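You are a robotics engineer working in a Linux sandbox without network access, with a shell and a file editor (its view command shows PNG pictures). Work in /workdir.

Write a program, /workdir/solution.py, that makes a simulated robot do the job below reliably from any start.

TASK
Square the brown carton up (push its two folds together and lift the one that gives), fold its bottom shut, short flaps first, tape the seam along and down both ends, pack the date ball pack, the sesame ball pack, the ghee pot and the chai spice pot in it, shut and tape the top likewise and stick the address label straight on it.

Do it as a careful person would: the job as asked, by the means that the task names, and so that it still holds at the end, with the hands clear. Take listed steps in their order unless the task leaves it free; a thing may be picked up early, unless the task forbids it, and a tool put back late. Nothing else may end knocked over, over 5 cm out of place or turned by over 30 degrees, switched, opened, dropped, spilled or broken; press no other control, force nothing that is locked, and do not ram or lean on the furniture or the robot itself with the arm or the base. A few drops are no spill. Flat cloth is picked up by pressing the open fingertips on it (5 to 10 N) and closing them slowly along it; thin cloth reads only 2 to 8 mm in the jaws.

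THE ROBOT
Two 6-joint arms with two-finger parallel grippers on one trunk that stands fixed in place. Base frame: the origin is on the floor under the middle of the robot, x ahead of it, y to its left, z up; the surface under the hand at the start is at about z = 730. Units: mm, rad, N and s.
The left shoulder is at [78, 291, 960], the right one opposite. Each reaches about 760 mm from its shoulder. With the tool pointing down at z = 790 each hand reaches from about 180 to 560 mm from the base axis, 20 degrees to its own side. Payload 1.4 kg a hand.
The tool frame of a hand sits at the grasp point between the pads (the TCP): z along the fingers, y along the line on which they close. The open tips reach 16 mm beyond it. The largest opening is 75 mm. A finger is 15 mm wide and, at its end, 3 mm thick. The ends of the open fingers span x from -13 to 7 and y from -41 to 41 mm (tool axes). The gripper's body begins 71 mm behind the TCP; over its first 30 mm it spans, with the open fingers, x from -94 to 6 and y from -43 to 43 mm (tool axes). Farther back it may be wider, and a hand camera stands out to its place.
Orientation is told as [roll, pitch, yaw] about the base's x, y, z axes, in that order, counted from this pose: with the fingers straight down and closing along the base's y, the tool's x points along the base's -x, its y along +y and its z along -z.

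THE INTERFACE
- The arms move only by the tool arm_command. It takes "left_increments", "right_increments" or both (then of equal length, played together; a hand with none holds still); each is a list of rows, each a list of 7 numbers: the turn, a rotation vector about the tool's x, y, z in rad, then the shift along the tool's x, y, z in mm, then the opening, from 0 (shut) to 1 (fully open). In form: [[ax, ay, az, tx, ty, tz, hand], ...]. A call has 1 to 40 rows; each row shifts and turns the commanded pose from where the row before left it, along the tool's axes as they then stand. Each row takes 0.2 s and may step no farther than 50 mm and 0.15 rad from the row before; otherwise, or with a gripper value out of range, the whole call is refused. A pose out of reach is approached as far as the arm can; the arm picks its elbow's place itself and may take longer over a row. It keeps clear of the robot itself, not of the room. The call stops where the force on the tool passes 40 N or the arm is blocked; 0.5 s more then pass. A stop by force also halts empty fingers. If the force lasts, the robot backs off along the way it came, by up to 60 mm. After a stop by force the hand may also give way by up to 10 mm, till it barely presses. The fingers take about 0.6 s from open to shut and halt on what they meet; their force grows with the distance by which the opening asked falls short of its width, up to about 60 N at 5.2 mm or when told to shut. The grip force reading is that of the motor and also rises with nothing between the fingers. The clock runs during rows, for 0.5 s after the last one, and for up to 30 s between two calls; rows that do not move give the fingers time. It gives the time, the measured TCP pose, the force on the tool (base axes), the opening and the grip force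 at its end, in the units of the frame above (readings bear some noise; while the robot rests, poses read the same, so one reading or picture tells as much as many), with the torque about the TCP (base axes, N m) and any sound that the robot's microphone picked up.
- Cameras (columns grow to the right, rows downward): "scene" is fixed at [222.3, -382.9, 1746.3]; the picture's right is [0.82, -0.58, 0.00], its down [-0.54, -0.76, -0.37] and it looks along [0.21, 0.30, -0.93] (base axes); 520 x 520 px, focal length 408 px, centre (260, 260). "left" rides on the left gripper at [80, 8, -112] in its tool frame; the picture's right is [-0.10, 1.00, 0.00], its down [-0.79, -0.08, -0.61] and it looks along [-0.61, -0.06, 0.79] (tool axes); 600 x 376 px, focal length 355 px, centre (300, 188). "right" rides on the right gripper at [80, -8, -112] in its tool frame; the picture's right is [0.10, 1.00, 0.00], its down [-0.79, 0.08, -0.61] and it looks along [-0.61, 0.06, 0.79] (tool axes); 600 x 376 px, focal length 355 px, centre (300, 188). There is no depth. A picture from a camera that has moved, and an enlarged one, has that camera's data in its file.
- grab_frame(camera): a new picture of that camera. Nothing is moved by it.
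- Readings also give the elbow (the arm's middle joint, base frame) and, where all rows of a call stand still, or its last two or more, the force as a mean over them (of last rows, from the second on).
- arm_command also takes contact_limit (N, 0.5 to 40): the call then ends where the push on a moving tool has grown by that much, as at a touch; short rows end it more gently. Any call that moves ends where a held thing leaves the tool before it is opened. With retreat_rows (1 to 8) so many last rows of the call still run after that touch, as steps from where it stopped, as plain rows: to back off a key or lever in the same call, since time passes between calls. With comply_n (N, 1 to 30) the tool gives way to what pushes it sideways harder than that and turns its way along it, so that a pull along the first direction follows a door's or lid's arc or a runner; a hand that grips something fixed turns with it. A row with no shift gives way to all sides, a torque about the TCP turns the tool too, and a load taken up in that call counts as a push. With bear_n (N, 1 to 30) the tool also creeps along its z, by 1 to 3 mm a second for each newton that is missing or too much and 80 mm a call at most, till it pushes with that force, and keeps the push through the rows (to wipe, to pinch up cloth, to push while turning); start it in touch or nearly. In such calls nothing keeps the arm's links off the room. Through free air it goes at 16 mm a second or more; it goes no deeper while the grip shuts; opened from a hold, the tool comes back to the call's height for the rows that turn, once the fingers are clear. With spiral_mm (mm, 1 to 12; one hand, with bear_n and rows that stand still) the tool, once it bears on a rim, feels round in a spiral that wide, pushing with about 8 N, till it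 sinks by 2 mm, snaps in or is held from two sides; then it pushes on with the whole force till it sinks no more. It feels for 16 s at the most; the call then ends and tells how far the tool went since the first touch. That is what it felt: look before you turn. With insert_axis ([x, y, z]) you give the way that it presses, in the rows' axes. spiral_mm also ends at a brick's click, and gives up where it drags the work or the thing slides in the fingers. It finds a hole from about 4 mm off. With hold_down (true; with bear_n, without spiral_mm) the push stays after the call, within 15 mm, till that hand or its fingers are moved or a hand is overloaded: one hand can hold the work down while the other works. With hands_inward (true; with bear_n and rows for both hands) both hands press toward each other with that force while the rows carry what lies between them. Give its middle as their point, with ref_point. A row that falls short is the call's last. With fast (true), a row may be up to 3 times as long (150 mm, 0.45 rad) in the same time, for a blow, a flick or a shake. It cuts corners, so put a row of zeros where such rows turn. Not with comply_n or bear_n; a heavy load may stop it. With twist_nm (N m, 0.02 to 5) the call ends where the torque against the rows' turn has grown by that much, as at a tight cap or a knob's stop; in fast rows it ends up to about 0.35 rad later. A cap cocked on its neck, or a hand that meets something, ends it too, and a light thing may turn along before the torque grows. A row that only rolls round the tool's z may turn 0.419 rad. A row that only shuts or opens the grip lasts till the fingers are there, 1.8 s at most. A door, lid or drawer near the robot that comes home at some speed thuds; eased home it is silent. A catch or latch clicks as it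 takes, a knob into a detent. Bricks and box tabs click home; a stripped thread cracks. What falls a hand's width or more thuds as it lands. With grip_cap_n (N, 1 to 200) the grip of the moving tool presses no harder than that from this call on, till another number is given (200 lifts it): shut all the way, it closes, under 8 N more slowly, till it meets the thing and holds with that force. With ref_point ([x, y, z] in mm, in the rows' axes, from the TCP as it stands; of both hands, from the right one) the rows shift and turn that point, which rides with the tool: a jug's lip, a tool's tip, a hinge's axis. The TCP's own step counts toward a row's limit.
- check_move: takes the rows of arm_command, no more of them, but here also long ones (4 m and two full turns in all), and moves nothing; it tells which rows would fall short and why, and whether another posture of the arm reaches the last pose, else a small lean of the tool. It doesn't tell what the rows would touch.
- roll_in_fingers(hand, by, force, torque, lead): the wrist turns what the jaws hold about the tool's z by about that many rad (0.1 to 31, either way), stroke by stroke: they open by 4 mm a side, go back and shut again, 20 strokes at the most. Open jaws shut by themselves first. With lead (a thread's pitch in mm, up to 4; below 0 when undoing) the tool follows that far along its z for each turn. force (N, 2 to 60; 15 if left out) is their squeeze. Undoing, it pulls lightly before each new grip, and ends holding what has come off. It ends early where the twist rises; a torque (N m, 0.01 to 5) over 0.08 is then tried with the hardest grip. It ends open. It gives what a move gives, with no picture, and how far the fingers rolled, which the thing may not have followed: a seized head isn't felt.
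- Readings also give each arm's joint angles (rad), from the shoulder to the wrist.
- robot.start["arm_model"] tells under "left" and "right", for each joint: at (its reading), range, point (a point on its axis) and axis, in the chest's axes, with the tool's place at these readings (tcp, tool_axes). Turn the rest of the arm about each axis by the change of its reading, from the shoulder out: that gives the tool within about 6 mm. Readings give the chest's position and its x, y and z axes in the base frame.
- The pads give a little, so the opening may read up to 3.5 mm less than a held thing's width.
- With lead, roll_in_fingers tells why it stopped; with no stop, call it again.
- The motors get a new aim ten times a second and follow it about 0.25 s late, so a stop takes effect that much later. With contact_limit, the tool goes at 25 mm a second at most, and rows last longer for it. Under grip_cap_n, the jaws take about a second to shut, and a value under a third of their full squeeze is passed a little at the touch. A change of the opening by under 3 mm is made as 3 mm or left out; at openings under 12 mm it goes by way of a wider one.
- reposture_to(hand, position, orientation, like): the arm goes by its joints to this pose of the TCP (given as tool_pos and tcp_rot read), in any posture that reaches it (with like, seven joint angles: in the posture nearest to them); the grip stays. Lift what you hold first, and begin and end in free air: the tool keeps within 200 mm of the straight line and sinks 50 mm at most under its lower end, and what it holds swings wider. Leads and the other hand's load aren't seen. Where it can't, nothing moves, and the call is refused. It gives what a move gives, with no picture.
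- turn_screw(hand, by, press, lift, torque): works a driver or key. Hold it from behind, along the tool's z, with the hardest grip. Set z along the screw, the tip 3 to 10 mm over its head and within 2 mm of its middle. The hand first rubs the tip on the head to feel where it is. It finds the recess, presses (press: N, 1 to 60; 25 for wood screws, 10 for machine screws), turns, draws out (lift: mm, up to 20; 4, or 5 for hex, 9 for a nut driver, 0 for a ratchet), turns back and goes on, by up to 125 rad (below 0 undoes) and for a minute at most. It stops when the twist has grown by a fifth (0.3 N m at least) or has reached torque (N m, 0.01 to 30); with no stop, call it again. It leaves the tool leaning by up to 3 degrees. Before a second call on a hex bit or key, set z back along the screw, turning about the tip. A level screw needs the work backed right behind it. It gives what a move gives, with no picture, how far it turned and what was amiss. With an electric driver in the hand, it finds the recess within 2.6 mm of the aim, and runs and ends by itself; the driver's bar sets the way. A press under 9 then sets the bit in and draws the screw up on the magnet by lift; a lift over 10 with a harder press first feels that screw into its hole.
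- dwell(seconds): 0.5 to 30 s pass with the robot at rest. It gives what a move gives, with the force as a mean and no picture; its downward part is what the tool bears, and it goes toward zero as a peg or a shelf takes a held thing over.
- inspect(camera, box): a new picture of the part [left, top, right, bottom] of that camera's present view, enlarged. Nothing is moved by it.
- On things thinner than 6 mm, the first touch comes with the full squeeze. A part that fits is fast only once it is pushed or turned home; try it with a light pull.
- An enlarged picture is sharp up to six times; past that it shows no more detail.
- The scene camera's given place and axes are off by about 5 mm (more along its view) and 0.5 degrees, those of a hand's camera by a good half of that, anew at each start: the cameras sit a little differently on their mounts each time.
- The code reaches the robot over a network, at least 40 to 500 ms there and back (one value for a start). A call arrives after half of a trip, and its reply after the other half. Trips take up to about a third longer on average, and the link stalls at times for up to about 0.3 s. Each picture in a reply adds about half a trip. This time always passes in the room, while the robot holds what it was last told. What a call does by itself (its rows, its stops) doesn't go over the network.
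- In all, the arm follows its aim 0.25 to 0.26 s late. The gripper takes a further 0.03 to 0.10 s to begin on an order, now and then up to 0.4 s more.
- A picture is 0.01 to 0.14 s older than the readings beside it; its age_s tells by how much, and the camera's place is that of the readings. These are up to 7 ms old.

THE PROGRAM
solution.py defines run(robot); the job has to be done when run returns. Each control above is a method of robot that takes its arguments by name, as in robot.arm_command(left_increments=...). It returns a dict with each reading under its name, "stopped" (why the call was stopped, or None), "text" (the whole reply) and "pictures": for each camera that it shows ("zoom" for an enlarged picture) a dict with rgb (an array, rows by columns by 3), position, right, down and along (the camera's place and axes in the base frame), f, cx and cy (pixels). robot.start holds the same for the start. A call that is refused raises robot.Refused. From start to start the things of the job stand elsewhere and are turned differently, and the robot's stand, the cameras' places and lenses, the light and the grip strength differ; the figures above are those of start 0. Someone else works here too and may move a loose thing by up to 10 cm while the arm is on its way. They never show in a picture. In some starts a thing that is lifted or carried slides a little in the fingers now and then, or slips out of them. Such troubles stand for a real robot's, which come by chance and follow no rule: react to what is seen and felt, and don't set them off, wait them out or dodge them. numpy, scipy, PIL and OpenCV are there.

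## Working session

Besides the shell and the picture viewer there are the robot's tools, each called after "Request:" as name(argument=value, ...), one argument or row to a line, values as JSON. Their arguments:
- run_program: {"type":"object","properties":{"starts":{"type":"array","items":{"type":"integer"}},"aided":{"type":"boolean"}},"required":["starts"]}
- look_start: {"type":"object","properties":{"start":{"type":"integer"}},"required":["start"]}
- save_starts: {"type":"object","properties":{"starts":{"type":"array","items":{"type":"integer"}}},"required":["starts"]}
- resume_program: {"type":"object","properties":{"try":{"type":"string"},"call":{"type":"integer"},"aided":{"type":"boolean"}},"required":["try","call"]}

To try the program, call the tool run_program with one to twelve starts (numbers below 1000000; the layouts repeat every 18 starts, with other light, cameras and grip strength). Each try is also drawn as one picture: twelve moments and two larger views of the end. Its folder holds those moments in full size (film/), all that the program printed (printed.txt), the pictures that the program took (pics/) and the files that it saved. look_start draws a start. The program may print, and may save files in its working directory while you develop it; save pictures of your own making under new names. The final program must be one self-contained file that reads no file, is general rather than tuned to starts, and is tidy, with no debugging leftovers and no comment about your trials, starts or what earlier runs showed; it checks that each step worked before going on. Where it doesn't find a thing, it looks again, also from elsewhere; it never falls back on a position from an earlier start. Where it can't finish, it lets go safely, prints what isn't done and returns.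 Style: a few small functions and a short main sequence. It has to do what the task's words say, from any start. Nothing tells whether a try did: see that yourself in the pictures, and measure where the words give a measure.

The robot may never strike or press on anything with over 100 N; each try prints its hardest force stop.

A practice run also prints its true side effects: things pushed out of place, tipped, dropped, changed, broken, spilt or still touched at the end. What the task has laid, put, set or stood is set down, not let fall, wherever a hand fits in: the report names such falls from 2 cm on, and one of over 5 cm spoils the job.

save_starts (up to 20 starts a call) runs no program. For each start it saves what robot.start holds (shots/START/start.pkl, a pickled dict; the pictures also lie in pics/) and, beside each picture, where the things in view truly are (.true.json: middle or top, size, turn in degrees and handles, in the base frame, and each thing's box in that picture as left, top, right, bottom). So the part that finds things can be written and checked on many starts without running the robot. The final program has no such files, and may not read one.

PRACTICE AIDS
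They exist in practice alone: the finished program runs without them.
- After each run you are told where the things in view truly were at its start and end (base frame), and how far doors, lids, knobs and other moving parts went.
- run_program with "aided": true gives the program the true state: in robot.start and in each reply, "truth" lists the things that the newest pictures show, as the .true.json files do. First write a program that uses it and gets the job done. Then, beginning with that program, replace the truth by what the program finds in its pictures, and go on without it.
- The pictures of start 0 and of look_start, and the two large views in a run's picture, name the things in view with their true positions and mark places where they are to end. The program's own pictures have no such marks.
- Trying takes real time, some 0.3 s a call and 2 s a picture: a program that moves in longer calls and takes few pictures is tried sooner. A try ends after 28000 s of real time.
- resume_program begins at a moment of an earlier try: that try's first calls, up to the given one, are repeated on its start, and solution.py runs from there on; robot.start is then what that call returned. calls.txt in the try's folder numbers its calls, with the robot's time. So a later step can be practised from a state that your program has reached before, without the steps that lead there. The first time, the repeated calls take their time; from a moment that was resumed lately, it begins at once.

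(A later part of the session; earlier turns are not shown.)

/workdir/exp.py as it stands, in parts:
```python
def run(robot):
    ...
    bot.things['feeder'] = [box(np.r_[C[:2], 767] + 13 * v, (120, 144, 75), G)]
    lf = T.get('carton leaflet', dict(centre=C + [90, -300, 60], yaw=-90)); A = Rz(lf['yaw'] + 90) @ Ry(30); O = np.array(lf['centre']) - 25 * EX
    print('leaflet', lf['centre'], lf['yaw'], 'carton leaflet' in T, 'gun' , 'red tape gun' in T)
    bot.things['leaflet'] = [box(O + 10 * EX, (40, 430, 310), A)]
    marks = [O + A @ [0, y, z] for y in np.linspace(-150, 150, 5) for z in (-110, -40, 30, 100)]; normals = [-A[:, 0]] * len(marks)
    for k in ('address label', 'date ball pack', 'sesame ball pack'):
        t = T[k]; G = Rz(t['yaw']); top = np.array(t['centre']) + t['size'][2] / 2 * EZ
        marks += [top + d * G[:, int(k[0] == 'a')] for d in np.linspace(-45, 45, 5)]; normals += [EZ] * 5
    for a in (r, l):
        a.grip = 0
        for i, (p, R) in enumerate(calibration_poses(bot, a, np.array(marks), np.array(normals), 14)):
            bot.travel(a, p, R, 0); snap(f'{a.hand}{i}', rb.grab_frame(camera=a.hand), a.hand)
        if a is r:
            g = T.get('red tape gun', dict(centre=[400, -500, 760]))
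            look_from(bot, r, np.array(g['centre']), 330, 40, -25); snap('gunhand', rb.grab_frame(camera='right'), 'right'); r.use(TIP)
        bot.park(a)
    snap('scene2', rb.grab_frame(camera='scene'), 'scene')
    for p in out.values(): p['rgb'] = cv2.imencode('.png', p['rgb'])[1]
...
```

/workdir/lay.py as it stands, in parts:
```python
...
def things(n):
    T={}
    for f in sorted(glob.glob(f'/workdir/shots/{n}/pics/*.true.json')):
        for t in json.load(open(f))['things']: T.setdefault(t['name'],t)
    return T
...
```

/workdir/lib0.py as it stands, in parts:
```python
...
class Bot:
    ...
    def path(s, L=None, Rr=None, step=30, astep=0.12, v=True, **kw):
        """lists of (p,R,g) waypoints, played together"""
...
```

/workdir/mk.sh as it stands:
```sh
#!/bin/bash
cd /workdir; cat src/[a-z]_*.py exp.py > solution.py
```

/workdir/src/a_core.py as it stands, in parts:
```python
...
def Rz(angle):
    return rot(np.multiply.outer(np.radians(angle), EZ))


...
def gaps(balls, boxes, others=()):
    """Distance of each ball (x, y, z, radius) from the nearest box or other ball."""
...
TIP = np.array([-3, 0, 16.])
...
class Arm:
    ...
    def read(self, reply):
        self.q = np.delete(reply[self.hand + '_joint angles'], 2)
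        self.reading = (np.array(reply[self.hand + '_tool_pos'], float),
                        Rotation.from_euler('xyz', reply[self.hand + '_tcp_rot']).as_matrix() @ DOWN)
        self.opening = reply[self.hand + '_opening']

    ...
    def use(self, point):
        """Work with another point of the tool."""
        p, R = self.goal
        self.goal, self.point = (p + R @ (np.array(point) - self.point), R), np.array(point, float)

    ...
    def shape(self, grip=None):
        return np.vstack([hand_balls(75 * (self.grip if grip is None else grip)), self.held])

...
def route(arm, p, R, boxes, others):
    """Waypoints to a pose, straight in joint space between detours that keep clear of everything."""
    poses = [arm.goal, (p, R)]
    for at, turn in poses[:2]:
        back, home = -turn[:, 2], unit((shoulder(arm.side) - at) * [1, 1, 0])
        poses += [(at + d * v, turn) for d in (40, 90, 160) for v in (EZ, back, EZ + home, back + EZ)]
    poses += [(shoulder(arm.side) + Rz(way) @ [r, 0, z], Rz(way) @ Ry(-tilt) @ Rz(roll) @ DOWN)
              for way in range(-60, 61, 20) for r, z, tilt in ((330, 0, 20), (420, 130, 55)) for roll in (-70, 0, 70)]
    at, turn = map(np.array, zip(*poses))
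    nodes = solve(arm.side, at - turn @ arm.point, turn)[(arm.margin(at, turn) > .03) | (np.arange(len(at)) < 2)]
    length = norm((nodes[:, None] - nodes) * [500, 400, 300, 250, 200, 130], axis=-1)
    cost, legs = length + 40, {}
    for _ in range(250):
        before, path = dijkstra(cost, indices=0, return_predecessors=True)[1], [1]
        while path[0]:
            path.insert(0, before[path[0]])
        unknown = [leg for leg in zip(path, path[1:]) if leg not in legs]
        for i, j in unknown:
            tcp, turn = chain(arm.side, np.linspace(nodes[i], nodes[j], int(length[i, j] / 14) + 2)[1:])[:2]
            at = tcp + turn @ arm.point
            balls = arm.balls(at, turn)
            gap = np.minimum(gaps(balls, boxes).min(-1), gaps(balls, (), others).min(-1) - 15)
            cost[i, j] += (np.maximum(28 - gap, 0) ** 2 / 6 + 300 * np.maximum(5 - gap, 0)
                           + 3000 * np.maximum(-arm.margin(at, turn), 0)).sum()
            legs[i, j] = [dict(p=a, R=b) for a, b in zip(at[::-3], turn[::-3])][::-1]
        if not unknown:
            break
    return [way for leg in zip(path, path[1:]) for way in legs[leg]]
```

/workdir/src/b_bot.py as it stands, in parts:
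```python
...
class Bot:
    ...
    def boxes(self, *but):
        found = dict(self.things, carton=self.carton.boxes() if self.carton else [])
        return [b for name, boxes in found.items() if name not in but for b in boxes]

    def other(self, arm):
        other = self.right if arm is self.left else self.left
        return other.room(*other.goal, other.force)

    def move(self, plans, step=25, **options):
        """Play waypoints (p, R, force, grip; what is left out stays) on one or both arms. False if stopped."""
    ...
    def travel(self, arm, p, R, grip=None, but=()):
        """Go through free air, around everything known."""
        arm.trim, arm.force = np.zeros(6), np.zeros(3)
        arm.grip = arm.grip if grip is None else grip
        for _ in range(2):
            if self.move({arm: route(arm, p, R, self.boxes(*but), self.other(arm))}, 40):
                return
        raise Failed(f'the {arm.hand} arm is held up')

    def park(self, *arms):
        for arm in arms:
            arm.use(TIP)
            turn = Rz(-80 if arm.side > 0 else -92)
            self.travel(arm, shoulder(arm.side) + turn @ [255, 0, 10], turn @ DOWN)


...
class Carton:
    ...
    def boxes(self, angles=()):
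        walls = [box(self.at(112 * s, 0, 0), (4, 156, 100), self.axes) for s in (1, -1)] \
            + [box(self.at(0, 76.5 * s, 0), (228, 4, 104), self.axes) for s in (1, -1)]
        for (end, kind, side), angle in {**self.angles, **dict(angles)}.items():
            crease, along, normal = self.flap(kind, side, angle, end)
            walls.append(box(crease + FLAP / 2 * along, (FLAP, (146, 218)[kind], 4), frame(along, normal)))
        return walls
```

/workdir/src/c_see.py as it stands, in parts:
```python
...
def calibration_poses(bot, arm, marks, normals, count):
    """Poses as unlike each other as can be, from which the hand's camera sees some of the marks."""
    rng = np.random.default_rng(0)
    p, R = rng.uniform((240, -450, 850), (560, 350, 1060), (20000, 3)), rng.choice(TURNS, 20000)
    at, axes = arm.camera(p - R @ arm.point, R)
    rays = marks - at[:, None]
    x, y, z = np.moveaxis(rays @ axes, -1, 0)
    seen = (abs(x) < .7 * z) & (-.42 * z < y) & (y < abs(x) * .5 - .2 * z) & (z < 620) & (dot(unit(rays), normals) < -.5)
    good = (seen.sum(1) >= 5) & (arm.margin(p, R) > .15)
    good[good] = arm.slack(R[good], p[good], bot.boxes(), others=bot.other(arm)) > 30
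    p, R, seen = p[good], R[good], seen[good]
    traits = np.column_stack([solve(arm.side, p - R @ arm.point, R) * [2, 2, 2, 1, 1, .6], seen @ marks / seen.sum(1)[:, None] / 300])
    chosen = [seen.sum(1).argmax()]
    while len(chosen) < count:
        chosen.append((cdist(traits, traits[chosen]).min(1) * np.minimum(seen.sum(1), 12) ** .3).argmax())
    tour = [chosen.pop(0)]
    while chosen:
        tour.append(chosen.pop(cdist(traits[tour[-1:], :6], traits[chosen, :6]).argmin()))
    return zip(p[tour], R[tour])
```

```bash
cd /workdir; ls runs/061_start23 runs/022_start8 runs/034_start8; cat cal1.py cal5.py lay.py
```

```text
runs/022_start8:
a.pkl
a.png
b.pkl
b.png
calls.txt
film
film.png
pics
printed.txt
solution.py
st27.pkl
st37.pkl

runs/034_start8:
calls.txt
film
film.png
h.pkl
h.png
pics
printed.txt
solution.py
st48.pkl
st50.pkl
st51.pkl
st52.pkl
st53.pkl
st54.pkl
st55.pkl
st56.pkl
st57.pkl
st58.pkl
st59.pkl
st60.pkl
st61.pkl
st62.pkl
st64.pkl
st65.pkl
st66.pkl
st67.pkl
st68.pkl
st69.pkl
st70.pkl
st71.pkl
st72.pkl
st73.pkl
st75.pkl
st77.pkl
st79.pkl
st80.pkl

runs/061_start23:
calls.txt
data.pkl
film
film.png
pics
printed.txt
solution.py
exec(open('/workdir/lib0.py').read())
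from rect import load
d='runs/015_start8/'
def norm(g):
    g=g.astype(np.float32); g=np.log(g+8); g=cv2.GaussianBlur(g,(0,0),1.2)-cv2.GaussianBlur(g,(0,0),5); return g
sift=cv2.SIFT_create()
views=[(v,load(d+v[0])) for v in pickle.load(open(d+'views.pkl','rb'))]
obs=[];refs={}
def plane(name,ref,O,U,V,hu,hv,s):
    s0=load(d+ref); us=np.arange(-hu-110,hu+110.,1/s);vs=np.arange(hv+110,-hv-110,-1./s)
    X,Y=np.meshgrid(us,vs);P=O+X[...,None]*U+Y[...,None]*V
    def warp(p):
        uv=project(p,P).astype(np.float32); uv[(P-p['position'])@p['along']<10]=-9
        g=cv2.cvtColor(p['rgb'],cv2.COLOR_RGB2GRAY)
        return cv2.remap(g,uv[...,0]-.5,uv[...,1]-.5,cv2.INTER_CUBIC),uv
    T,Tuv=warp(s0); mask=((abs(X)<hu)&(abs(Y)<hv)&(cv2.erode((T>0).astype(np.uint8),np.ones((25,25)))>0)).astype(np.uint8)
    Image.fromarray(T*(mask+1)//2 if 0 else (T*(0.5+0.5*mask)).astype(np.uint8)).save(f'v/T{name}.png')
    kT,dT=sift.detectAndCompute(T,mask)
    pts=cv2.goodFeaturesToTrack(T,100,0.02,12,mask=mask).reshape(-1,2).astype(int); Tn=norm(T); cnt=0
    for (n,h,q,cmd,r),p in views:
        W,uv=warp(p); k,dd=sift.detectAndCompute(W,None)
        if dd is None or len(k)<5: continue
        m=[a for a,b in cv2.BFMatcher().knnMatch(dT,dd,2) if a.distance<0.85*b.distance]
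        if len(m)<8: continue
        H,inl=cv2.findHomography(np.float32([kT[a.queryIdx].pt for a in m]),np.float32([k[a.trainIdx].pt for a in m]),cv2.RANSAC,3)
        if H is None or inl.sum()<8: continue
        uv2=cv2.warpPerspective(uv,H,T.shape[::-1],flags=cv2.INTER_LINEAR|cv2.WARP_INVERSE_MAP,borderValue=(-9,-9))
        Wn=norm(cv2.remap(cv2.cvtColor(p['rgb'],cv2.COLOR_RGB2GRAY),uv2[...,0]-.5,uv2[...,1]-.5,cv2.INTER_CUBIC))
        A=[];B=[]
        for x,y in pts:
            c=cv2.matchTemplate(Wn[y-19:y+20,x-19:x+20],Tn[y-13:y+14,x-13:x+14],cv2.TM_CCOEFF_NORMED)
            j,i=np.unravel_index(c.argmax(),c.shape)
            if c.max()<0.8 or not(0<i<12 and 0<j<12): continue
            dx=i-6+(c[j,i+1]-c[j,i-1])/(2*(2*c[j,i]-c[j,i+1]-c[j,i-1])); dy=j-6+(c[j+1,i]-c[j-1,i])/(2*(2*c[j,i]-c[j+1,i]-c[j-1,i]))
            A.append(Tuv[y,x]);B.append([cv2.getRectSubPix(np.ascontiguousarray(uv2[...,a]),(1,1),(x+dx,y+dy))[0,0] for a in (0,1)])
        if len(A)<12: continue
        A=np.array(A);B=np.array(B);H,inl=cv2.findHomography(A,B,cv2.RANSAC,1.0); inl=inl.ravel()>0
        if inl.sum()<12: continue
        cnt+=1; obs.append((n,h,q,cmd,{a:b for a,b in p.items() if a!='rgb'},A[inl],B[inl],name))
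    s0.pop('rgb'); refs[name]=s0; print(name,cnt)
X,Y=np.eye(3)[:2]
plane('leaf','leaf',np.array([690,-280,863.]),-Y,np.array([.5,0,.866]),195,138,1)
plane('label','label',np.array([606,22,805.]),Rz(-66)@X,Rz(-66)@Y,32,50,2)
plane('date','board',np.array([416,142,780.]),Rz(-153)@X,Rz(-153)@Y,60,14,2)
plane('ses','board',np.array([377,217,780.]),Rz(-153)@X,Rz(-153)@Y,60,14,2)
pickle.dump((refs,obs),open('obs8.pkl','wb'))
exec(open('lib1.py').read())
from rect import load
from scipy.optimize import least_squares
np.set_printoptions(precision=2)
d='runs/015_start8/'; T=pickle.load(open(d+'truth.pkl','rb'))
refs,obs=pickle.load(open('obs8.pkl','rb'))
def camR(p): return np.c_[p['right'],p['down'],p['along']]
def pr(p,c,R,P):
    d=(P-c)@R; return np.c_[p['cx']+p['f']*d[:,0]/d[:,2],p['cy']+p['f']*d[:,1]/d[:,2]]
K=[]
for ref,n,z,uv in (('label','address label',805.3,[(152,252),(371,160),(529,450),(305,547)]),('board','date ball pack',780,[(420,149),(495,120),(609,335),(532,365)]),('board','sesame ball pack',780,[(269,228),(343,194),(450,403),(375,437)])):
    p=load(d+ref); t=T[n]; uv=np.array(uv)*p['rgb'].shape[1::-1]/640
    P=np.array([np.r_[t['centre'][:2],z]+Rz(t['yaw'])@[i*t['size'][0]/2,j*t['size'][1]/2,0] for i,j in((1,1),(1,-1),(-1,-1),(-1,1))])
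    u=project(p,P); u=u-u.mean(0)+uv.mean(0); K.append((p,P[[np.linalg.norm(u-x,axis=1).argmin() for x in uv]],uv))
def kres(x): return np.concatenate([((pr(p,p['position']+x[:3],rv(x[3:6])@camR(p),P)-uv)*1000/p['f']).ravel() for p,P,uv in K])
s=least_squares(lambda x:np.r_[kres(x),x/([6]*3+[.01]*3)],np.zeros(6)); print('scene',s.x[:3],np.degrees(s.x[3:]),kres(s.x).std()); x0=s.x
def pts(A,x,name):
    s0=refs[name]; R=rv(x[3:6])@camR(s0); c=s0['position']+x[:3]
    r=np.c_[(A[:,0]-s0['cx'])/s0['f'],(A[:,1]-s0['cy'])/s0['f'],np.ones(len(A))]@R.T
    if name=='leaf': n=Rz(x[7])@Ry(x[8])@np.array([-.866,0,.5]); O=np.array([615+x[6],-280,731])
    else: n=EZ; O=EZ*(805.3 if name=='label' else 780.2)
    return c+r*(((O-c)@n)/(r@n))[:,None]
views={}
for o in obs: views.setdefault(o[0],[]).append(o)
pre={}
for n,os_ in views.items():
    _,h,q,cmd,p=os_[0][:5]; t,R=fk(h,q); pre[n]=(h,q,R.T@(p['position']-t),R.T@camR(p),gtorque(h,q),p,ik(h,*cmd)-q)
print({k:sum(o[7]==k and o[1]=='left' for o in obs) for k in refs},{k:sum(o[7]==k and o[1]=='right' for o in obs) for k in refs})
N=38
import sys
G=dict(off=[3]*6,mount=[3]*3+[.4]*3,flex=[1]*6,bl=[1]*6,base=[12]*3,tilt=[1]*2,e=[.5]*6,link=[3]*4,twist=[.5]*4,tool=[.01]*3)
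I={};k=0
for g in G: I[g]=slice(k,k+len(G[g])); k+=len(G[g])
N=k
def model(x,n):
    h,q,mc,mR,g,p,e=pre[n]; y=x[9:9+N] if h=='left' else x[9+N:]; Y={a:y[b] for a,b in I.items()}
    q=q+np.radians(Y['off']+Y['flex']*g+Y['bl']*np.tanh(g/0.1)+Y['e']*np.tanh(e*KP/FRICTION*2)); s=SIDE[h]; l=Y['link']; w=Y['twist']
    R=rv(np.radians([*Y['tilt'],0]))@Rz(np.degrees(-s*q[0])); t=np.array([60,300*s,960.])+Y['base']+R@[20,l[3],0]
    R=R@Rx(w[0])@rv([0,q[1],0]); t=t+R@[0,0,264+l[0]]; R=R@Rz(w[1])@rv([0,q[2]-np.pi/2,0]); t=t+R@[245+l[1],0,60]; R=R@Rx(w[2])@rv([0,q[3],0]); t=t+R@[74+l[2],0,0]
    R=R@Rx(w[3])@rv([0,0,s*(q[4]-np.pi/2)])@rv([-s*q[5],0,0]); t=t+R@[166.3,0,-44]; R=R@np.array([[0,0,1],[0,1,0],[-1,0,0.]])
    return t+R@(mc+Y['mount'][:3]),R@rv(np.radians(Y['mount'][3:]))@mR
def vres(x,n):
    c,R=model(x,n); p=views[n][0][4]
    return np.concatenate([(pr(p,c,R,pts(o[5][::8],x,o[7]))-o[6][::8]).ravel() for o in views[n]])
for use in sys.argv[1:]:
    use=['off','mount','flex']+use.split(',')
    sg=np.r_[[6]*3,[.01]*3,30,5,1,np.tile(np.concatenate([np.array(G[g])*(g in use) for g in G]),2)]; m=sg>0
    def X(z): x=np.zeros(len(sg)); x[m]=z*sg[m]; return x
    s=least_squares(lambda z:np.r_[np.concatenate([vres(X(z),n) for n in views]),z,2*kres(X(z))],np.r_[x0,np.zeros(3+2*N)][m]/sg[m],max_nfev=6); x=X(s.x)
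    print('\n',use[3:],'rms %.2f'%np.sqrt((np.concatenate([vres(x,n) for n in views])**2).mean()),'k %.1f'%np.sqrt((kres(x)**2).mean()),'scene',x[:3],np.degrees(x[3:6]),x[6:9])
    for y in (x[9:9+N],x[9+N:]): print('  ',' '.join(f'{g}{y[I[g]]}' for g in use))
import json,glob,numpy as np,cv2
def things(n):
    T={}
    for f in sorted(glob.glob(f'/workdir/shots/{n}/pics/*.true.json')):
        for t in json.load(open(f))['things']: T.setdefault(t['name'],t)
    return T
if __name__=='__main__':
    tiles=[]
    for n in range(18):
        T=things(n); im=np.full((240,380,3),255,np.uint8); s=0.3
        P=lambda p:(int(160-p[1]*s),int(275-p[0]*s))
        for x in range(200,900,100): cv2.line(im,P((x,600)),P((x,-800)),(230,230,230),1)
        for y in range(-700,600,100): cv2.line(im,P((100,y)),P((900,y)),(230,230,230) if y else (150,150,150),1)
        def box(c,sz,yaw,col):
            a=np.radians(yaw);u=np.array([np.cos(a),np.sin(a)]);v=np.array([-u[1],u[0]])
            cv2.polylines(im,[np.array([P(np.array(c[:2])+i*u*sz[0]/2+j*v*sz[1]/2) for i,j in((1,1),(1,-1),(-1,-1),(-1,1))])],True,col,1)
        for k,t in T.items():
            if k=='brown carton':
                a=np.radians(t['yaw']);u=np.array([np.cos(a),np.sin(a)]);box(np.array(t['centre'][:2])+75*u,(370,249),t['yaw'],(0,100,180))
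            elif 'carton' in k: continue
            elif 'size' in t and 'centre' in t: box(t['centre'],t['size'],t['yaw'],(0,0,255) if 'gun' in k else (0,150,0) if 'pot' in k or 'pack' in k else (0,0,0))
        cv2.putText(im,str(n),(5,20),0,.6,(0,0,0)); cv2.rectangle(im,(0,0),(379,239),(0,0,0)); tiles.append(im)
    cv2.imwrite('v/a.png',np.vstack([np.hstack(tiles[i:i+4]+[np.zeros_like(tiles[0])]*(4-len(tiles[i:i+4]))) for i in range(0,18,4)]))
```

```bash
cd /workdir && python3 - <<'E'
import re
s=open('src/b_bot.py').read()
s=s.replace("""        for _ in range(2):
            if self.move({arm: route(arm, p, R, self.boxes(*but), self.other(arm))}, 40):
                return
""","""        for berth in (25, 60, 100):
            if self.move({arm: route(arm, p, R, self.boxes(*but), self.other(arm) + [0, 0, 0, berth])}, 40):
                return
""")
s=s.replace("""    def park(self, *arms):
        for arm in arms:
            arm.use(TIP)
            turn = Rz(-80 if arm.side > 0 else -92)
""","""    def park(self, *arms, way=None):
        for arm in arms:
            arm.use(TIP)
            turn = Rz(way if way is not None else -80 if arm.side > 0 else -92)
""")
open('src/b_bot.py','w').write(s)
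s=open('src/a_core.py').read()
s=s.replace("gaps(balls, (), others).min(-1) - 15)","gaps(balls, (), others).min(-1))")
open('src/a_core.py','w').write(s)
s=open('exp.py').read()
s=s.replace("    for a in (r, l):\n","    bot.park(l, way=5)\n    for a in (r, l):\n")
open('exp.py','w').write(s)
s=open('src/c_see.py').read()
s=s.replace("others=bot.other(arm)) > 30","others=bot.other(arm) + [0, 0, 0, 25]) > 30")
open('src/c_see.py','w').write(s)
E
./mk.sh
```

```text
(no output)
```

Request:
run_program(
  starts=[8,19,2,3],
  aided=true,
)

```text
start 8: the program ran to its end; ended at 190 s after 73 calls; force stops 0; side effects: none; picture: runs/062_start8/film.png
truly, at the start (base frame, mm): brown carton middle [397.0, -88.0, 732.0], turned -104.0 degrees; date ball pack middle [422.0, 142.0, 761.0], turned -153.0 degrees; brown carton inside top [354.0, -77.0, 808.0], turned -104.0 degrees; sesame ball pack middle [383.0, 217.0, 761.0], turned -153.0 degrees; ghee pot middle [380.0, 322.0, 763.0], turned -153.0 degrees; chai spice pot middle [300.0, 281.0, 761.0], turned -153.0 degrees; address label middle [612.0, 22.0, 805.0], turned -66.0 degrees; order board middle [376.0, 231.0, 736.0], turned -153.0 degrees; brown carton front bottom flap middle [311.0, -66.0, 732.0], turned to 0.0 degrees (shut 90.0, open 0.0); brown carton left bottom flap middle [323.0, -33.0, 738.0], turned to 0.0 degrees (shut 90.0, open 0.0); brown carton left wall middle [405.0, -54.0, 738.0], turned to 2.0 degrees (shut 90.0, open 0.0); brown carton back bottom flap middle [273.0, -211.0, 741.0], turned to 0.0 degrees (shut 90.0, open 0.0); brown carton back wall middle [360.0, -233.0, 741.0], turned to 178.0 degrees (shut 90.0, open 0.0); brown carton left top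 flap middle [488.0, -75.0, 738.0], turned to 0.0 degrees (shut 90.0, open 0.0); brown carton front top flap middle [483.0, -110.0, 732.0], turned to 0.0 degrees (shut 90.0, open 0.0); brown carton back top flap middle [446.0, -255.0, 741.0], turned to 0.0 degrees (shut 90.0, open 0.0)
truly, at the end (base frame, mm): date ball pack middle [422.0, 142.0, 761.0], turned -153.0 degrees; brown carton inside top [354.0, -77.0, 808.0], turned -104.0 degrees; sesame ball pack middle [383.0, 217.0, 761.0], turned -153.0 degrees; ghee pot middle [380.0, 322.0, 763.0], turned -153.0 degrees; chai spice pot middle [300.0, 281.0, 761.0], turned -153.0 degrees; address label middle [612.0, 22.0, 805.0], turned -66.0 degrees; brown carton left bottom flap middle [323.0, -33.0, 738.0], turned to 0.0 degrees (shut 90.0, open 0.0); brown carton front bottom flap middle [311.0, -66.0, 732.0], turned to 0.0 degrees (shut 90.0, open 0.0); order board middle [376.0, 231.0, 736.0], turned -153.0 degrees; brown carton left wall middle [405.0, -54.0, 738.0], turned to 2.0 degrees (shut 90.0, open 0.0); brown carton back bottom flap middle [273.0, -211.0, 741.0], turned to 0.0 degrees (shut 90.0, open 0.0); red tape gun middle [395.0, -492.0, 759.0], turned 0.0 degrees
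truly, parts that move: brown carton front bottom flap turns from 90 (shut) to 0 (open) degrees: 0 at the start, 0 to 0 on the way, 0 at the end; brown carton left bottom flap turns from 90 (shut) to 0 (open) degrees: 0 at the start, 0 to 0 on the way, 0 at the end; brown carton left wall turns from 90 (shut) to 0 (open) degrees: 2 at the start, 2 to 2 on the way, 2 at the end; brown carton back bottom flap turns from 90 (shut) to 0 (open) degrees: 0 at the start, 0 to 0 on the way, 0 at the end; brown carton back wall turns from 90 (shut) to 0 (open) degrees: 178 at the start, 178 to 178 on the way, 178 at the end; brown carton left top flap turns from 90 (shut) to 0 (open) degrees: 0 at the start, 0 to 0 on the way, 0 at the end; brown carton front top flap turns from 90 (shut) to 0 (open) degrees: 0 at the start, 0 to 0 on the way, 0 at the end; brown carton back top flap turns from 90 (shut) to 0 (open) degrees: 0 at the start, 0 to 0 on the way, 0 at the end
leaflet [ 702. -278.  865.] -90 False gun True
None [ 202.8 -402.4 1011.8] tilt 2 az -25 yaw -25 0.55 86.55865478515625
real 77

start 19: the program ran to its end; ended at 195 s after 73 calls; force stops 0; side effects: none; picture: runs/062_start19/film.png
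truly, at the start (base frame, mm): brown carton middle [327.0, -235.0, 732.0], turned -92.0 degrees; date ball pack middle [380.0, 35.0, 761.0], turned -148.0 degrees; brown carton inside top [282.0, -233.0, 808.0], turned -92.0 degrees; sesame ball pack middle [335.0, 106.0, 761.0], turned -148.0 degrees; ghee pot middle [322.0, 211.0, 763.0], turned -148.0 degrees; chai spice pot middle [246.0, 163.0, 761.0], turned -148.0 degrees; address label middle [587.0, -53.0, 805.0], turned -93.0 degrees; order board middle [327.0, 119.0, 736.0], turned -148.0 degrees; brown carton left wall middle [328.0, -199.0, 738.0], turned to 2.0 degrees (shut 90.0, open 0.0); brown carton left bottom flap middle [243.0, -196.0, 738.0], turned to 0.0 degrees (shut 90.0, open 0.0); brown carton front bottom flap middle [238.0, -231.0, 732.0], turned to 0.0 degrees (shut 90.0, open 0.0); brown carton left top flap middle [413.0, -202.0, 738.0], turned to 0.0 degrees (shut 90.0, open 0.0); brown carton front top flap middle [416.0, -238.0, 732.0], turned to 0.0 degrees (shut 90.0, open 0.0); brown carton back wall middle [322.0, -384.0, 741.0], turned to 178.0 degrees (shut 90.0, open 0.0); brown carton back bottom flap middle [233.0, -381.0, 741.0], turned to 0.0 degrees (shut 90.0, open 0.0); brown carton back top flap middle [410.0, -388.0, 741.0], turned to 0.0 degrees (shut 90.0, open 0.0)
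truly, at the end (base frame, mm): brown carton middle [327.0, -235.0, 732.0], turned -92.0 degrees; date ball pack middle [380.0, 35.0, 761.0], turned -148.0 degrees; brown carton inside top [282.0, -233.0, 808.0], turned -92.0 degrees; sesame ball pack middle [335.0, 106.0, 761.0], turned -148.0 degrees; ghee pot middle [322.0, 211.0, 763.0], turned -148.0 degrees; chai spice pot middle [246.0, 163.0, 761.0], turned -148.0 degrees; address label middle [587.0, -53.0, 805.0], turned -93.0 degrees; order board middle [327.0, 119.0, 736.0], turned -148.0 degrees; brown carton right bottom flap middle [235.0, -416.0, 734.0], turned to -0.0 degrees (shut 90.0, open 0.0); brown carton back bottom flap middle [233.0, -381.0, 741.0], turned to 0.0 degrees (shut 90.0, open 0.0); red tape gun middle [326.0, -613.0, 759.0], turned 10.0 degrees; brown carton left bottom flap middle [243.0, -196.0, 738.0], turned to 0.0 degrees (shut 90.0, open 0.0); brown carton right wall middle [320.0, -420.0, 734.0], turned to 2.0 degrees (shut 90.0, open 0.0); brown carton back wall middle [322.0, -384.0, 741.0], turned to 178.0 degrees (shut 90.0, open 0.0); brown carton front bottom flap middle [238.0, -231.0, 732.0], turned to 0.0 degrees (shut 90.0, open 0.0); brown carton left wall middle [328.0, -199.0, 738.0], turned to 2.0 degrees (shut 90.0, open 0.0)
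truly, parts that move: brown carton left wall turns from 90 (shut) to 0 (open) degrees: 2 at the start, 2 to 2 on the way, 2 at the end; brown carton left bottom flap turns from 90 (shut) to 0 (open) degrees: 0 at the start, 0 to 0 on the way, 0 at the end; brown carton front bottom flap turns from 90 (shut) to 0 (open) degrees: 0 at the start, 0 to 0 on the way, 0 at the end; brown carton left top flap turns from 90 (shut) to 0 (open) degrees: 0 at the start, 0 to 0 on the way, 0 at the end; brown carton front top flap turns from 90 (shut) to 0 (open) degrees: 0 at the start, 0 to 0 on the way, 0 at the end; brown carton back wall turns from 90 (shut) to 0 (open) degrees: 178 at the start, 178 to 178 on the way, 178 at the end; brown carton back bottom flap turns from 90 (shut) to 0 (open) degrees: 0 at the start, 0 to 0 on the way, 0 at the end; brown carton back top flap turns from 90 (shut) to 0 (open) degrees: 0 at the start, 0 to 0 on the way, 0 at the end
leaflet [ 677. -353.  865.] -90 False gun True
None [ 133.8 -523.4 1011.8] tilt 2 az -25 yaw -25 0.53 86.55865478515625
real 80

start 2: the program ran to its end; ended at 171 s after 71 calls; force stops 0; side effects: none; picture: runs/062_start2/film.png
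truly, at the start (base frame, mm): brown carton middle [380.0, -145.0, 732.0], turned -90.0 degrees; date ball pack middle [314.0, 105.0, 761.0], turned 176.0 degrees; brown carton inside top [335.0, -145.0, 808.0], turned -90.0 degrees; sesame ball pack middle [319.0, 190.0, 761.0], turned 176.0 degrees; ghee pot middle [370.0, 282.0, 763.0], turned 176.0 degrees; chai spice pot middle [280.0, 288.0, 761.0], turned 176.0 degrees; address label middle [594.0, -20.0, 805.0], turned -90.0 degrees; order board middle [320.0, 205.0, 736.0], turned 176.0 degrees; brown carton left bottom flap middle [295.0, -110.0, 738.0], turned to 0.0 degrees (shut 90.0, open 0.0); brown carton front bottom flap middle [291.0, -145.0, 732.0], turned to 0.0 degrees (shut 90.0, open 0.0); brown carton left wall middle [380.0, -110.0, 738.0], turned to 2.0 degrees (shut 90.0, open 0.0); brown carton left top flap middle [465.0, -110.0, 738.0], turned to 0.0 degrees (shut 90.0, open 0.0); brown carton back bottom flap middle [291.0, -295.0, 741.0], turned to 0.0 degrees (shut 90.0, open 0.0); brown carton front top flap middle [469.0, -145.0, 732.0], turned to 0.0 degrees (shut 90.0, open 0.0); brown carton back wall middle [380.0, -295.0, 741.0], turned to 178.0 degrees (shut 90.0, open 0.0); label feeder middle [620.0, -20.0, 767.0], turned -90.0 degrees
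truly, at the end (base frame, mm): date ball pack middle [314.0, 105.0, 761.0], turned 176.0 degrees; brown carton inside top [335.0, -145.0, 808.0], turned -90.0 degrees; sesame ball pack middle [319.0, 190.0, 761.0], turned 176.0 degrees; ghee pot middle [370.0, 282.0, 763.0], turned 176.0 degrees; chai spice pot middle [280.0, 288.0, 761.0], turned 176.0 degrees; address label middle [594.0, -20.0, 805.0], turned -90.0 degrees; brown carton left bottom flap middle [295.0, -110.0, 738.0], turned to 0.0 degrees (shut 90.0, open 0.0); order board middle [320.0, 205.0, 736.0], turned 176.0 degrees; brown carton front bottom flap middle [291.0, -145.0, 732.0], turned to 0.0 degrees (shut 90.0, open 0.0); brown carton left wall middle [380.0, -110.0, 738.0], turned to 2.0 degrees (shut 90.0, open 0.0); brown carton back bottom flap middle [291.0, -295.0, 741.0], turned to 0.0 degrees (shut 90.0, open 0.0); red tape gun middle [390.0, -555.0, 759.0], turned 0.0 degrees
truly, parts that move: brown carton left bottom flap turns from 90 (shut) to 0 (open) degrees: 0 at the start, 0 to 0 on the way, 0 at the end; brown carton front bottom flap turns from 90 (shut) to 0 (open) degrees: 0 at the start, 0 to 0 on the way, 0 at the end; brown carton left wall turns from 90 (shut) to 0 (open) degrees: 2 at the start, 2 to 2 on the way, 2 at the end; brown carton left top flap turns from 90 (shut) to 0 (open) degrees: 0 at the start, 0 to 0 on the way, 0 at the end; brown carton back bottom flap turns from 90 (shut) to 0 (open) degrees: 0 at the start, 0 to 0 on the way, 0 at the end; brown carton front top flap turns from 90 (shut) to 0 (open) degrees: 0 at the start, 0 to 0 on the way, 0 at the end; brown carton back wall turns from 90 (shut) to 0 (open) degrees: 178 at the start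, 178 to 178 on the way, 178 at the end; brown carton back top flap turns from 90 (shut) to 0 (open) degrees: 0 at the start, 0 to 0 on the way, 0 at the end
leaflet [ 684. -320.  865.] -90 False gun True
None [ 197.8 -465.4 1011.8] tilt 2 az -25 yaw -25 0.53 86.55865478515625
real 71

start 3: the program ran to its end; ended at 192 s after 71 calls; force stops 0; side effects: none; picture: runs/062_start3/film.png
truly, at the start (base frame, mm): brown carton middle [362.0, -220.0, 732.0], turned -112.0 degrees; date ball pack middle [320.0, 30.0, 761.0], turned -167.0 degrees; sesame ball pack middle [301.0, 113.0, 761.0], turned -167.0 degrees; ghee pot middle [324.0, 216.0, 763.0], turned -167.0 degrees; chai spice pot middle [236.0, 196.0, 761.0], turned -167.0 degrees; address label middle [545.0, -45.0, 805.0], turned -102.0 degrees; brown carton left wall middle [375.0, -188.0, 738.0], turned to 2.0 degrees (shut 90.0, open 0.0); brown carton left top flap middle [454.0, -219.0, 738.0], turned to 0.0 degrees (shut 90.0, open 0.0); order board middle [297.0, 128.0, 736.0], turned -167.0 degrees; brown carton front top flap middle [445.0, -253.0, 732.0], turned to 0.0 degrees (shut 90.0, open 0.0); brown carton left bottom flap middle [297.0, -156.0, 738.0], turned to 0.0 degrees (shut 90.0, open 0.0); brown carton front bottom flap middle [280.0, -187.0, 732.0], turned to 0.0 degrees (shut 90.0, open 0.0); brown carton back wall middle [306.0, -359.0, 741.0], turned to 178.0 degrees (shut 90.0, open 0.0); brown carton back top flap middle [389.0, -393.0, 741.0], turned to 0.0 degrees (shut 90.0, open 0.0); brown carton back bottom flap middle [224.0, -326.0, 741.0], turned to 0.0 degrees (shut 90.0, open 0.0); label feeder middle [570.0, -51.0, 767.0], turned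 -102.0 degrees
truly, at the end (base frame, mm): brown carton middle [362.0, -220.0, 732.0], turned -112.0 degrees; date ball pack middle [320.0, 30.0, 761.0], turned -167.0 degrees; brown carton inside top [321.0, -204.0, 808.0], turned -112.0 degrees; sesame ball pack middle [301.0, 113.0, 761.0], turned -167.0 degrees; ghee pot middle [324.0, 216.0, 763.0], turned -167.0 degrees; address label middle [545.0, -45.0, 805.0], turned -102.0 degrees; order board middle [297.0, 128.0, 736.0], turned -167.0 degrees; brown carton back bottom flap middle [224.0, -326.0, 741.0], turned to 0.0 degrees (shut 90.0, open 0.0); brown carton left bottom flap middle [297.0, -156.0, 738.0], turned to 0.0 degrees (shut 90.0, open 0.0); brown carton back wall middle [306.0, -359.0, 741.0], turned to 178.0 degrees (shut 90.0, open 0.0); brown carton front bottom flap middle [280.0, -187.0, 732.0], turned to 0.0 degrees (shut 90.0, open 0.0); red tape gun middle [366.0, -558.0, 759.0], turned -18.0 degrees; brown carton right top flap middle [372.0, -424.0, 734.0], turned to -0.0 degrees (shut 90.0, open 0.0); brown carton back top flap middle [389.0, -393.0, 741.0], turned to 0.0 degrees (shut 90.0, open 0.0); brown carton left wall middle [375.0, -188.0, 738.0], turned to 2.0 degrees (shut 90.0, open 0.0)
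truly, parts that move: brown carton left wall turns from 90 (shut) to 0 (open) degrees: 2 at the start, 2 to 2 on the way, 2 at the end; brown carton left top flap turns from 90 (shut) to 0 (open) degrees: 0 at the start, 0 to 0 on the way, 0 at the end; brown carton front top flap turns from 90 (shut) to 0 (open) degrees: 0 at the start, 0 to 0 on the way, 0 at the end; brown carton left bottom flap turns from 90 (shut) to 0 (open) degrees: 0 at the start, 0 to 0 on the way, 0 at the end; brown carton front bottom flap turns from 90 (shut) to 0 (open) degrees: 0 at the start, 0 to 0 on the way, 0 at the end; brown carton back wall turns from 90 (shut) to 0 (open) degrees: 178 at the start, 178 to 178 on the way, 178 at the end; brown carton back top flap turns from 90 (shut) to 0 (open) degrees: 0 at the start, 0 to 0 on the way, 0 at the end; brown carton back bottom flap turns from 90 (shut) to 0 (open) degrees: 0 at the start, 0 to 0 on the way, 0 at the end
leaflet [ 635. -345.  865.] -90 False gun True
None [ 173.8 -468.4 1011.8] tilt 2 az -25 yaw -25 0.54 85.34122467041016
real 76
```

```bash
cd /workdir && cat > data.py <<'E'
import pickle, glob, cv2, numpy as np, os, sys, time
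sys.path.insert(0,'/workdir'); import lay
def sets():
    d={}
    for f in sorted(glob.glob('/workdir/runs/*/data.pkl')): d[int(f.split('start')[1].split('/')[0])]=f
    return d
def load(n):
    out,T,start=pickle.load(open(sets()[n],'rb'))
    for p in out.values():
        p['rgb']=cv2.imdecode(p['rgb'],1)
        for t in p.get('truth') or []: T.setdefault(t['name'],t)
    for m in (n%18,n%18+18):
        for k,t in lay.things(m).items(): T.setdefault(k,t)
    return out,T,start
def sheet(ims,cols,w,name='a'):
    h=max(int(i.shape[0]*w/i.shape[1]) for i in ims); tiles=[]
    for i in ims:
        i=i if i.ndim==3 else np.dstack([i]*3); r=cv2.resize(np.uint8(np.clip(i,0,255)),(w,int(i.shape[0]*w/i.shape[1])),interpolation=cv2.INTER_AREA); t=np.zeros((h,w,3),np.uint8); t[:len(r)]=r; tiles.append(t)
    tiles+=[tiles[0]*0]*(-len(tiles)%cols)
    cv2.imwrite(f'/workdir/v/{name}.png',np.vstack([np.hstack(tiles[i:i+cols]) for i in range(0,len(tiles),cols)])[...,::-1])
E
python3 - <<'E'
import sys; sys.path.insert(0,'/workdir')
from data import *
ims=[]
for n in (2,3,19,23):
    o,T,s=load(n); ims+=[o[k]['rgb'] for k in ('scene','leaf','goods','gun')]
    p=o['scene']; print(n,np.round(p['position']),round(p['f']), list(T))
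sheet(ims,4,400)
E
```

```text
2 [ 188. -324. 1807.] 398 ['brown carton', 'date ball pack', 'brown carton inside', 'sesame ball pack', 'ghee pot', 'chai spice pot', 'address label', 'brown carton left bottom flap', 'order board', 'brown carton front bottom flap', 'brown carton left wall', 'brown carton back bottom flap', 'red tape gun', 'brown carton left top flap', 'brown carton front top flap', 'label feeder', 'brown carton back wall', 'brown carton back top flap', 'carton leaflet', 'brown carton right bottom flap', 'brown carton right wall', 'brown carton right top flap']
3 [ -44. -367. 2132.] 626 ['brown carton', 'date ball pack', 'brown carton inside', 'sesame ball pack', 'ghee pot', 'chai spice pot', 'address label', 'order board', 'brown carton back bottom flap', 'brown carton left bottom flap', 'brown carton front bottom flap', 'brown carton back wall', 'red tape gun', 'brown carton back top flap', 'brown carton left wall', 'brown carton right top flap', 'brown carton left top flap', 'brown carton front top flap', 'carton leaflet', 'label feeder', 'brown carton right wall', 'brown carton right bottom flap']
19 [  16. -749. 1505.] 426 ['brown carton', 'date ball pack', 'brown carton inside', 'sesame ball pack', 'ghee pot', 'chai spice pot', 'address label', 'order board', 'brown carton right bottom flap', 'brown carton back bottom flap', 'red tape gun', 'brown carton left bottom flap', 'brown carton right wall', 'brown carton back wall', 'brown carton front bottom flap', 'brown carton left wall', 'brown carton left top flap', 'brown carton front top flap', 'brown carton back top flap', 'label feeder', 'carton leaflet', 'brown carton right top flap']
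23 [ 218. -507. 1710.] 474 ['brown carton', 'date ball pack', 'brown carton inside', 'sesame ball pack', 'ghee pot', 'chai spice pot', 'address label', 'brown carton left bottom flap', 'brown carton front bottom flap', 'brown carton left wall', 'brown carton left top flap', 'brown carton front top flap', 'brown carton back bottom flap', 'brown carton back wall', 'brown carton right bottom flap', 'brown carton right wall', 'brown carton back top flap', 'red tape gun', 'brown carton right top flap', 'carton leaflet', 'label feeder', 'order board']
```

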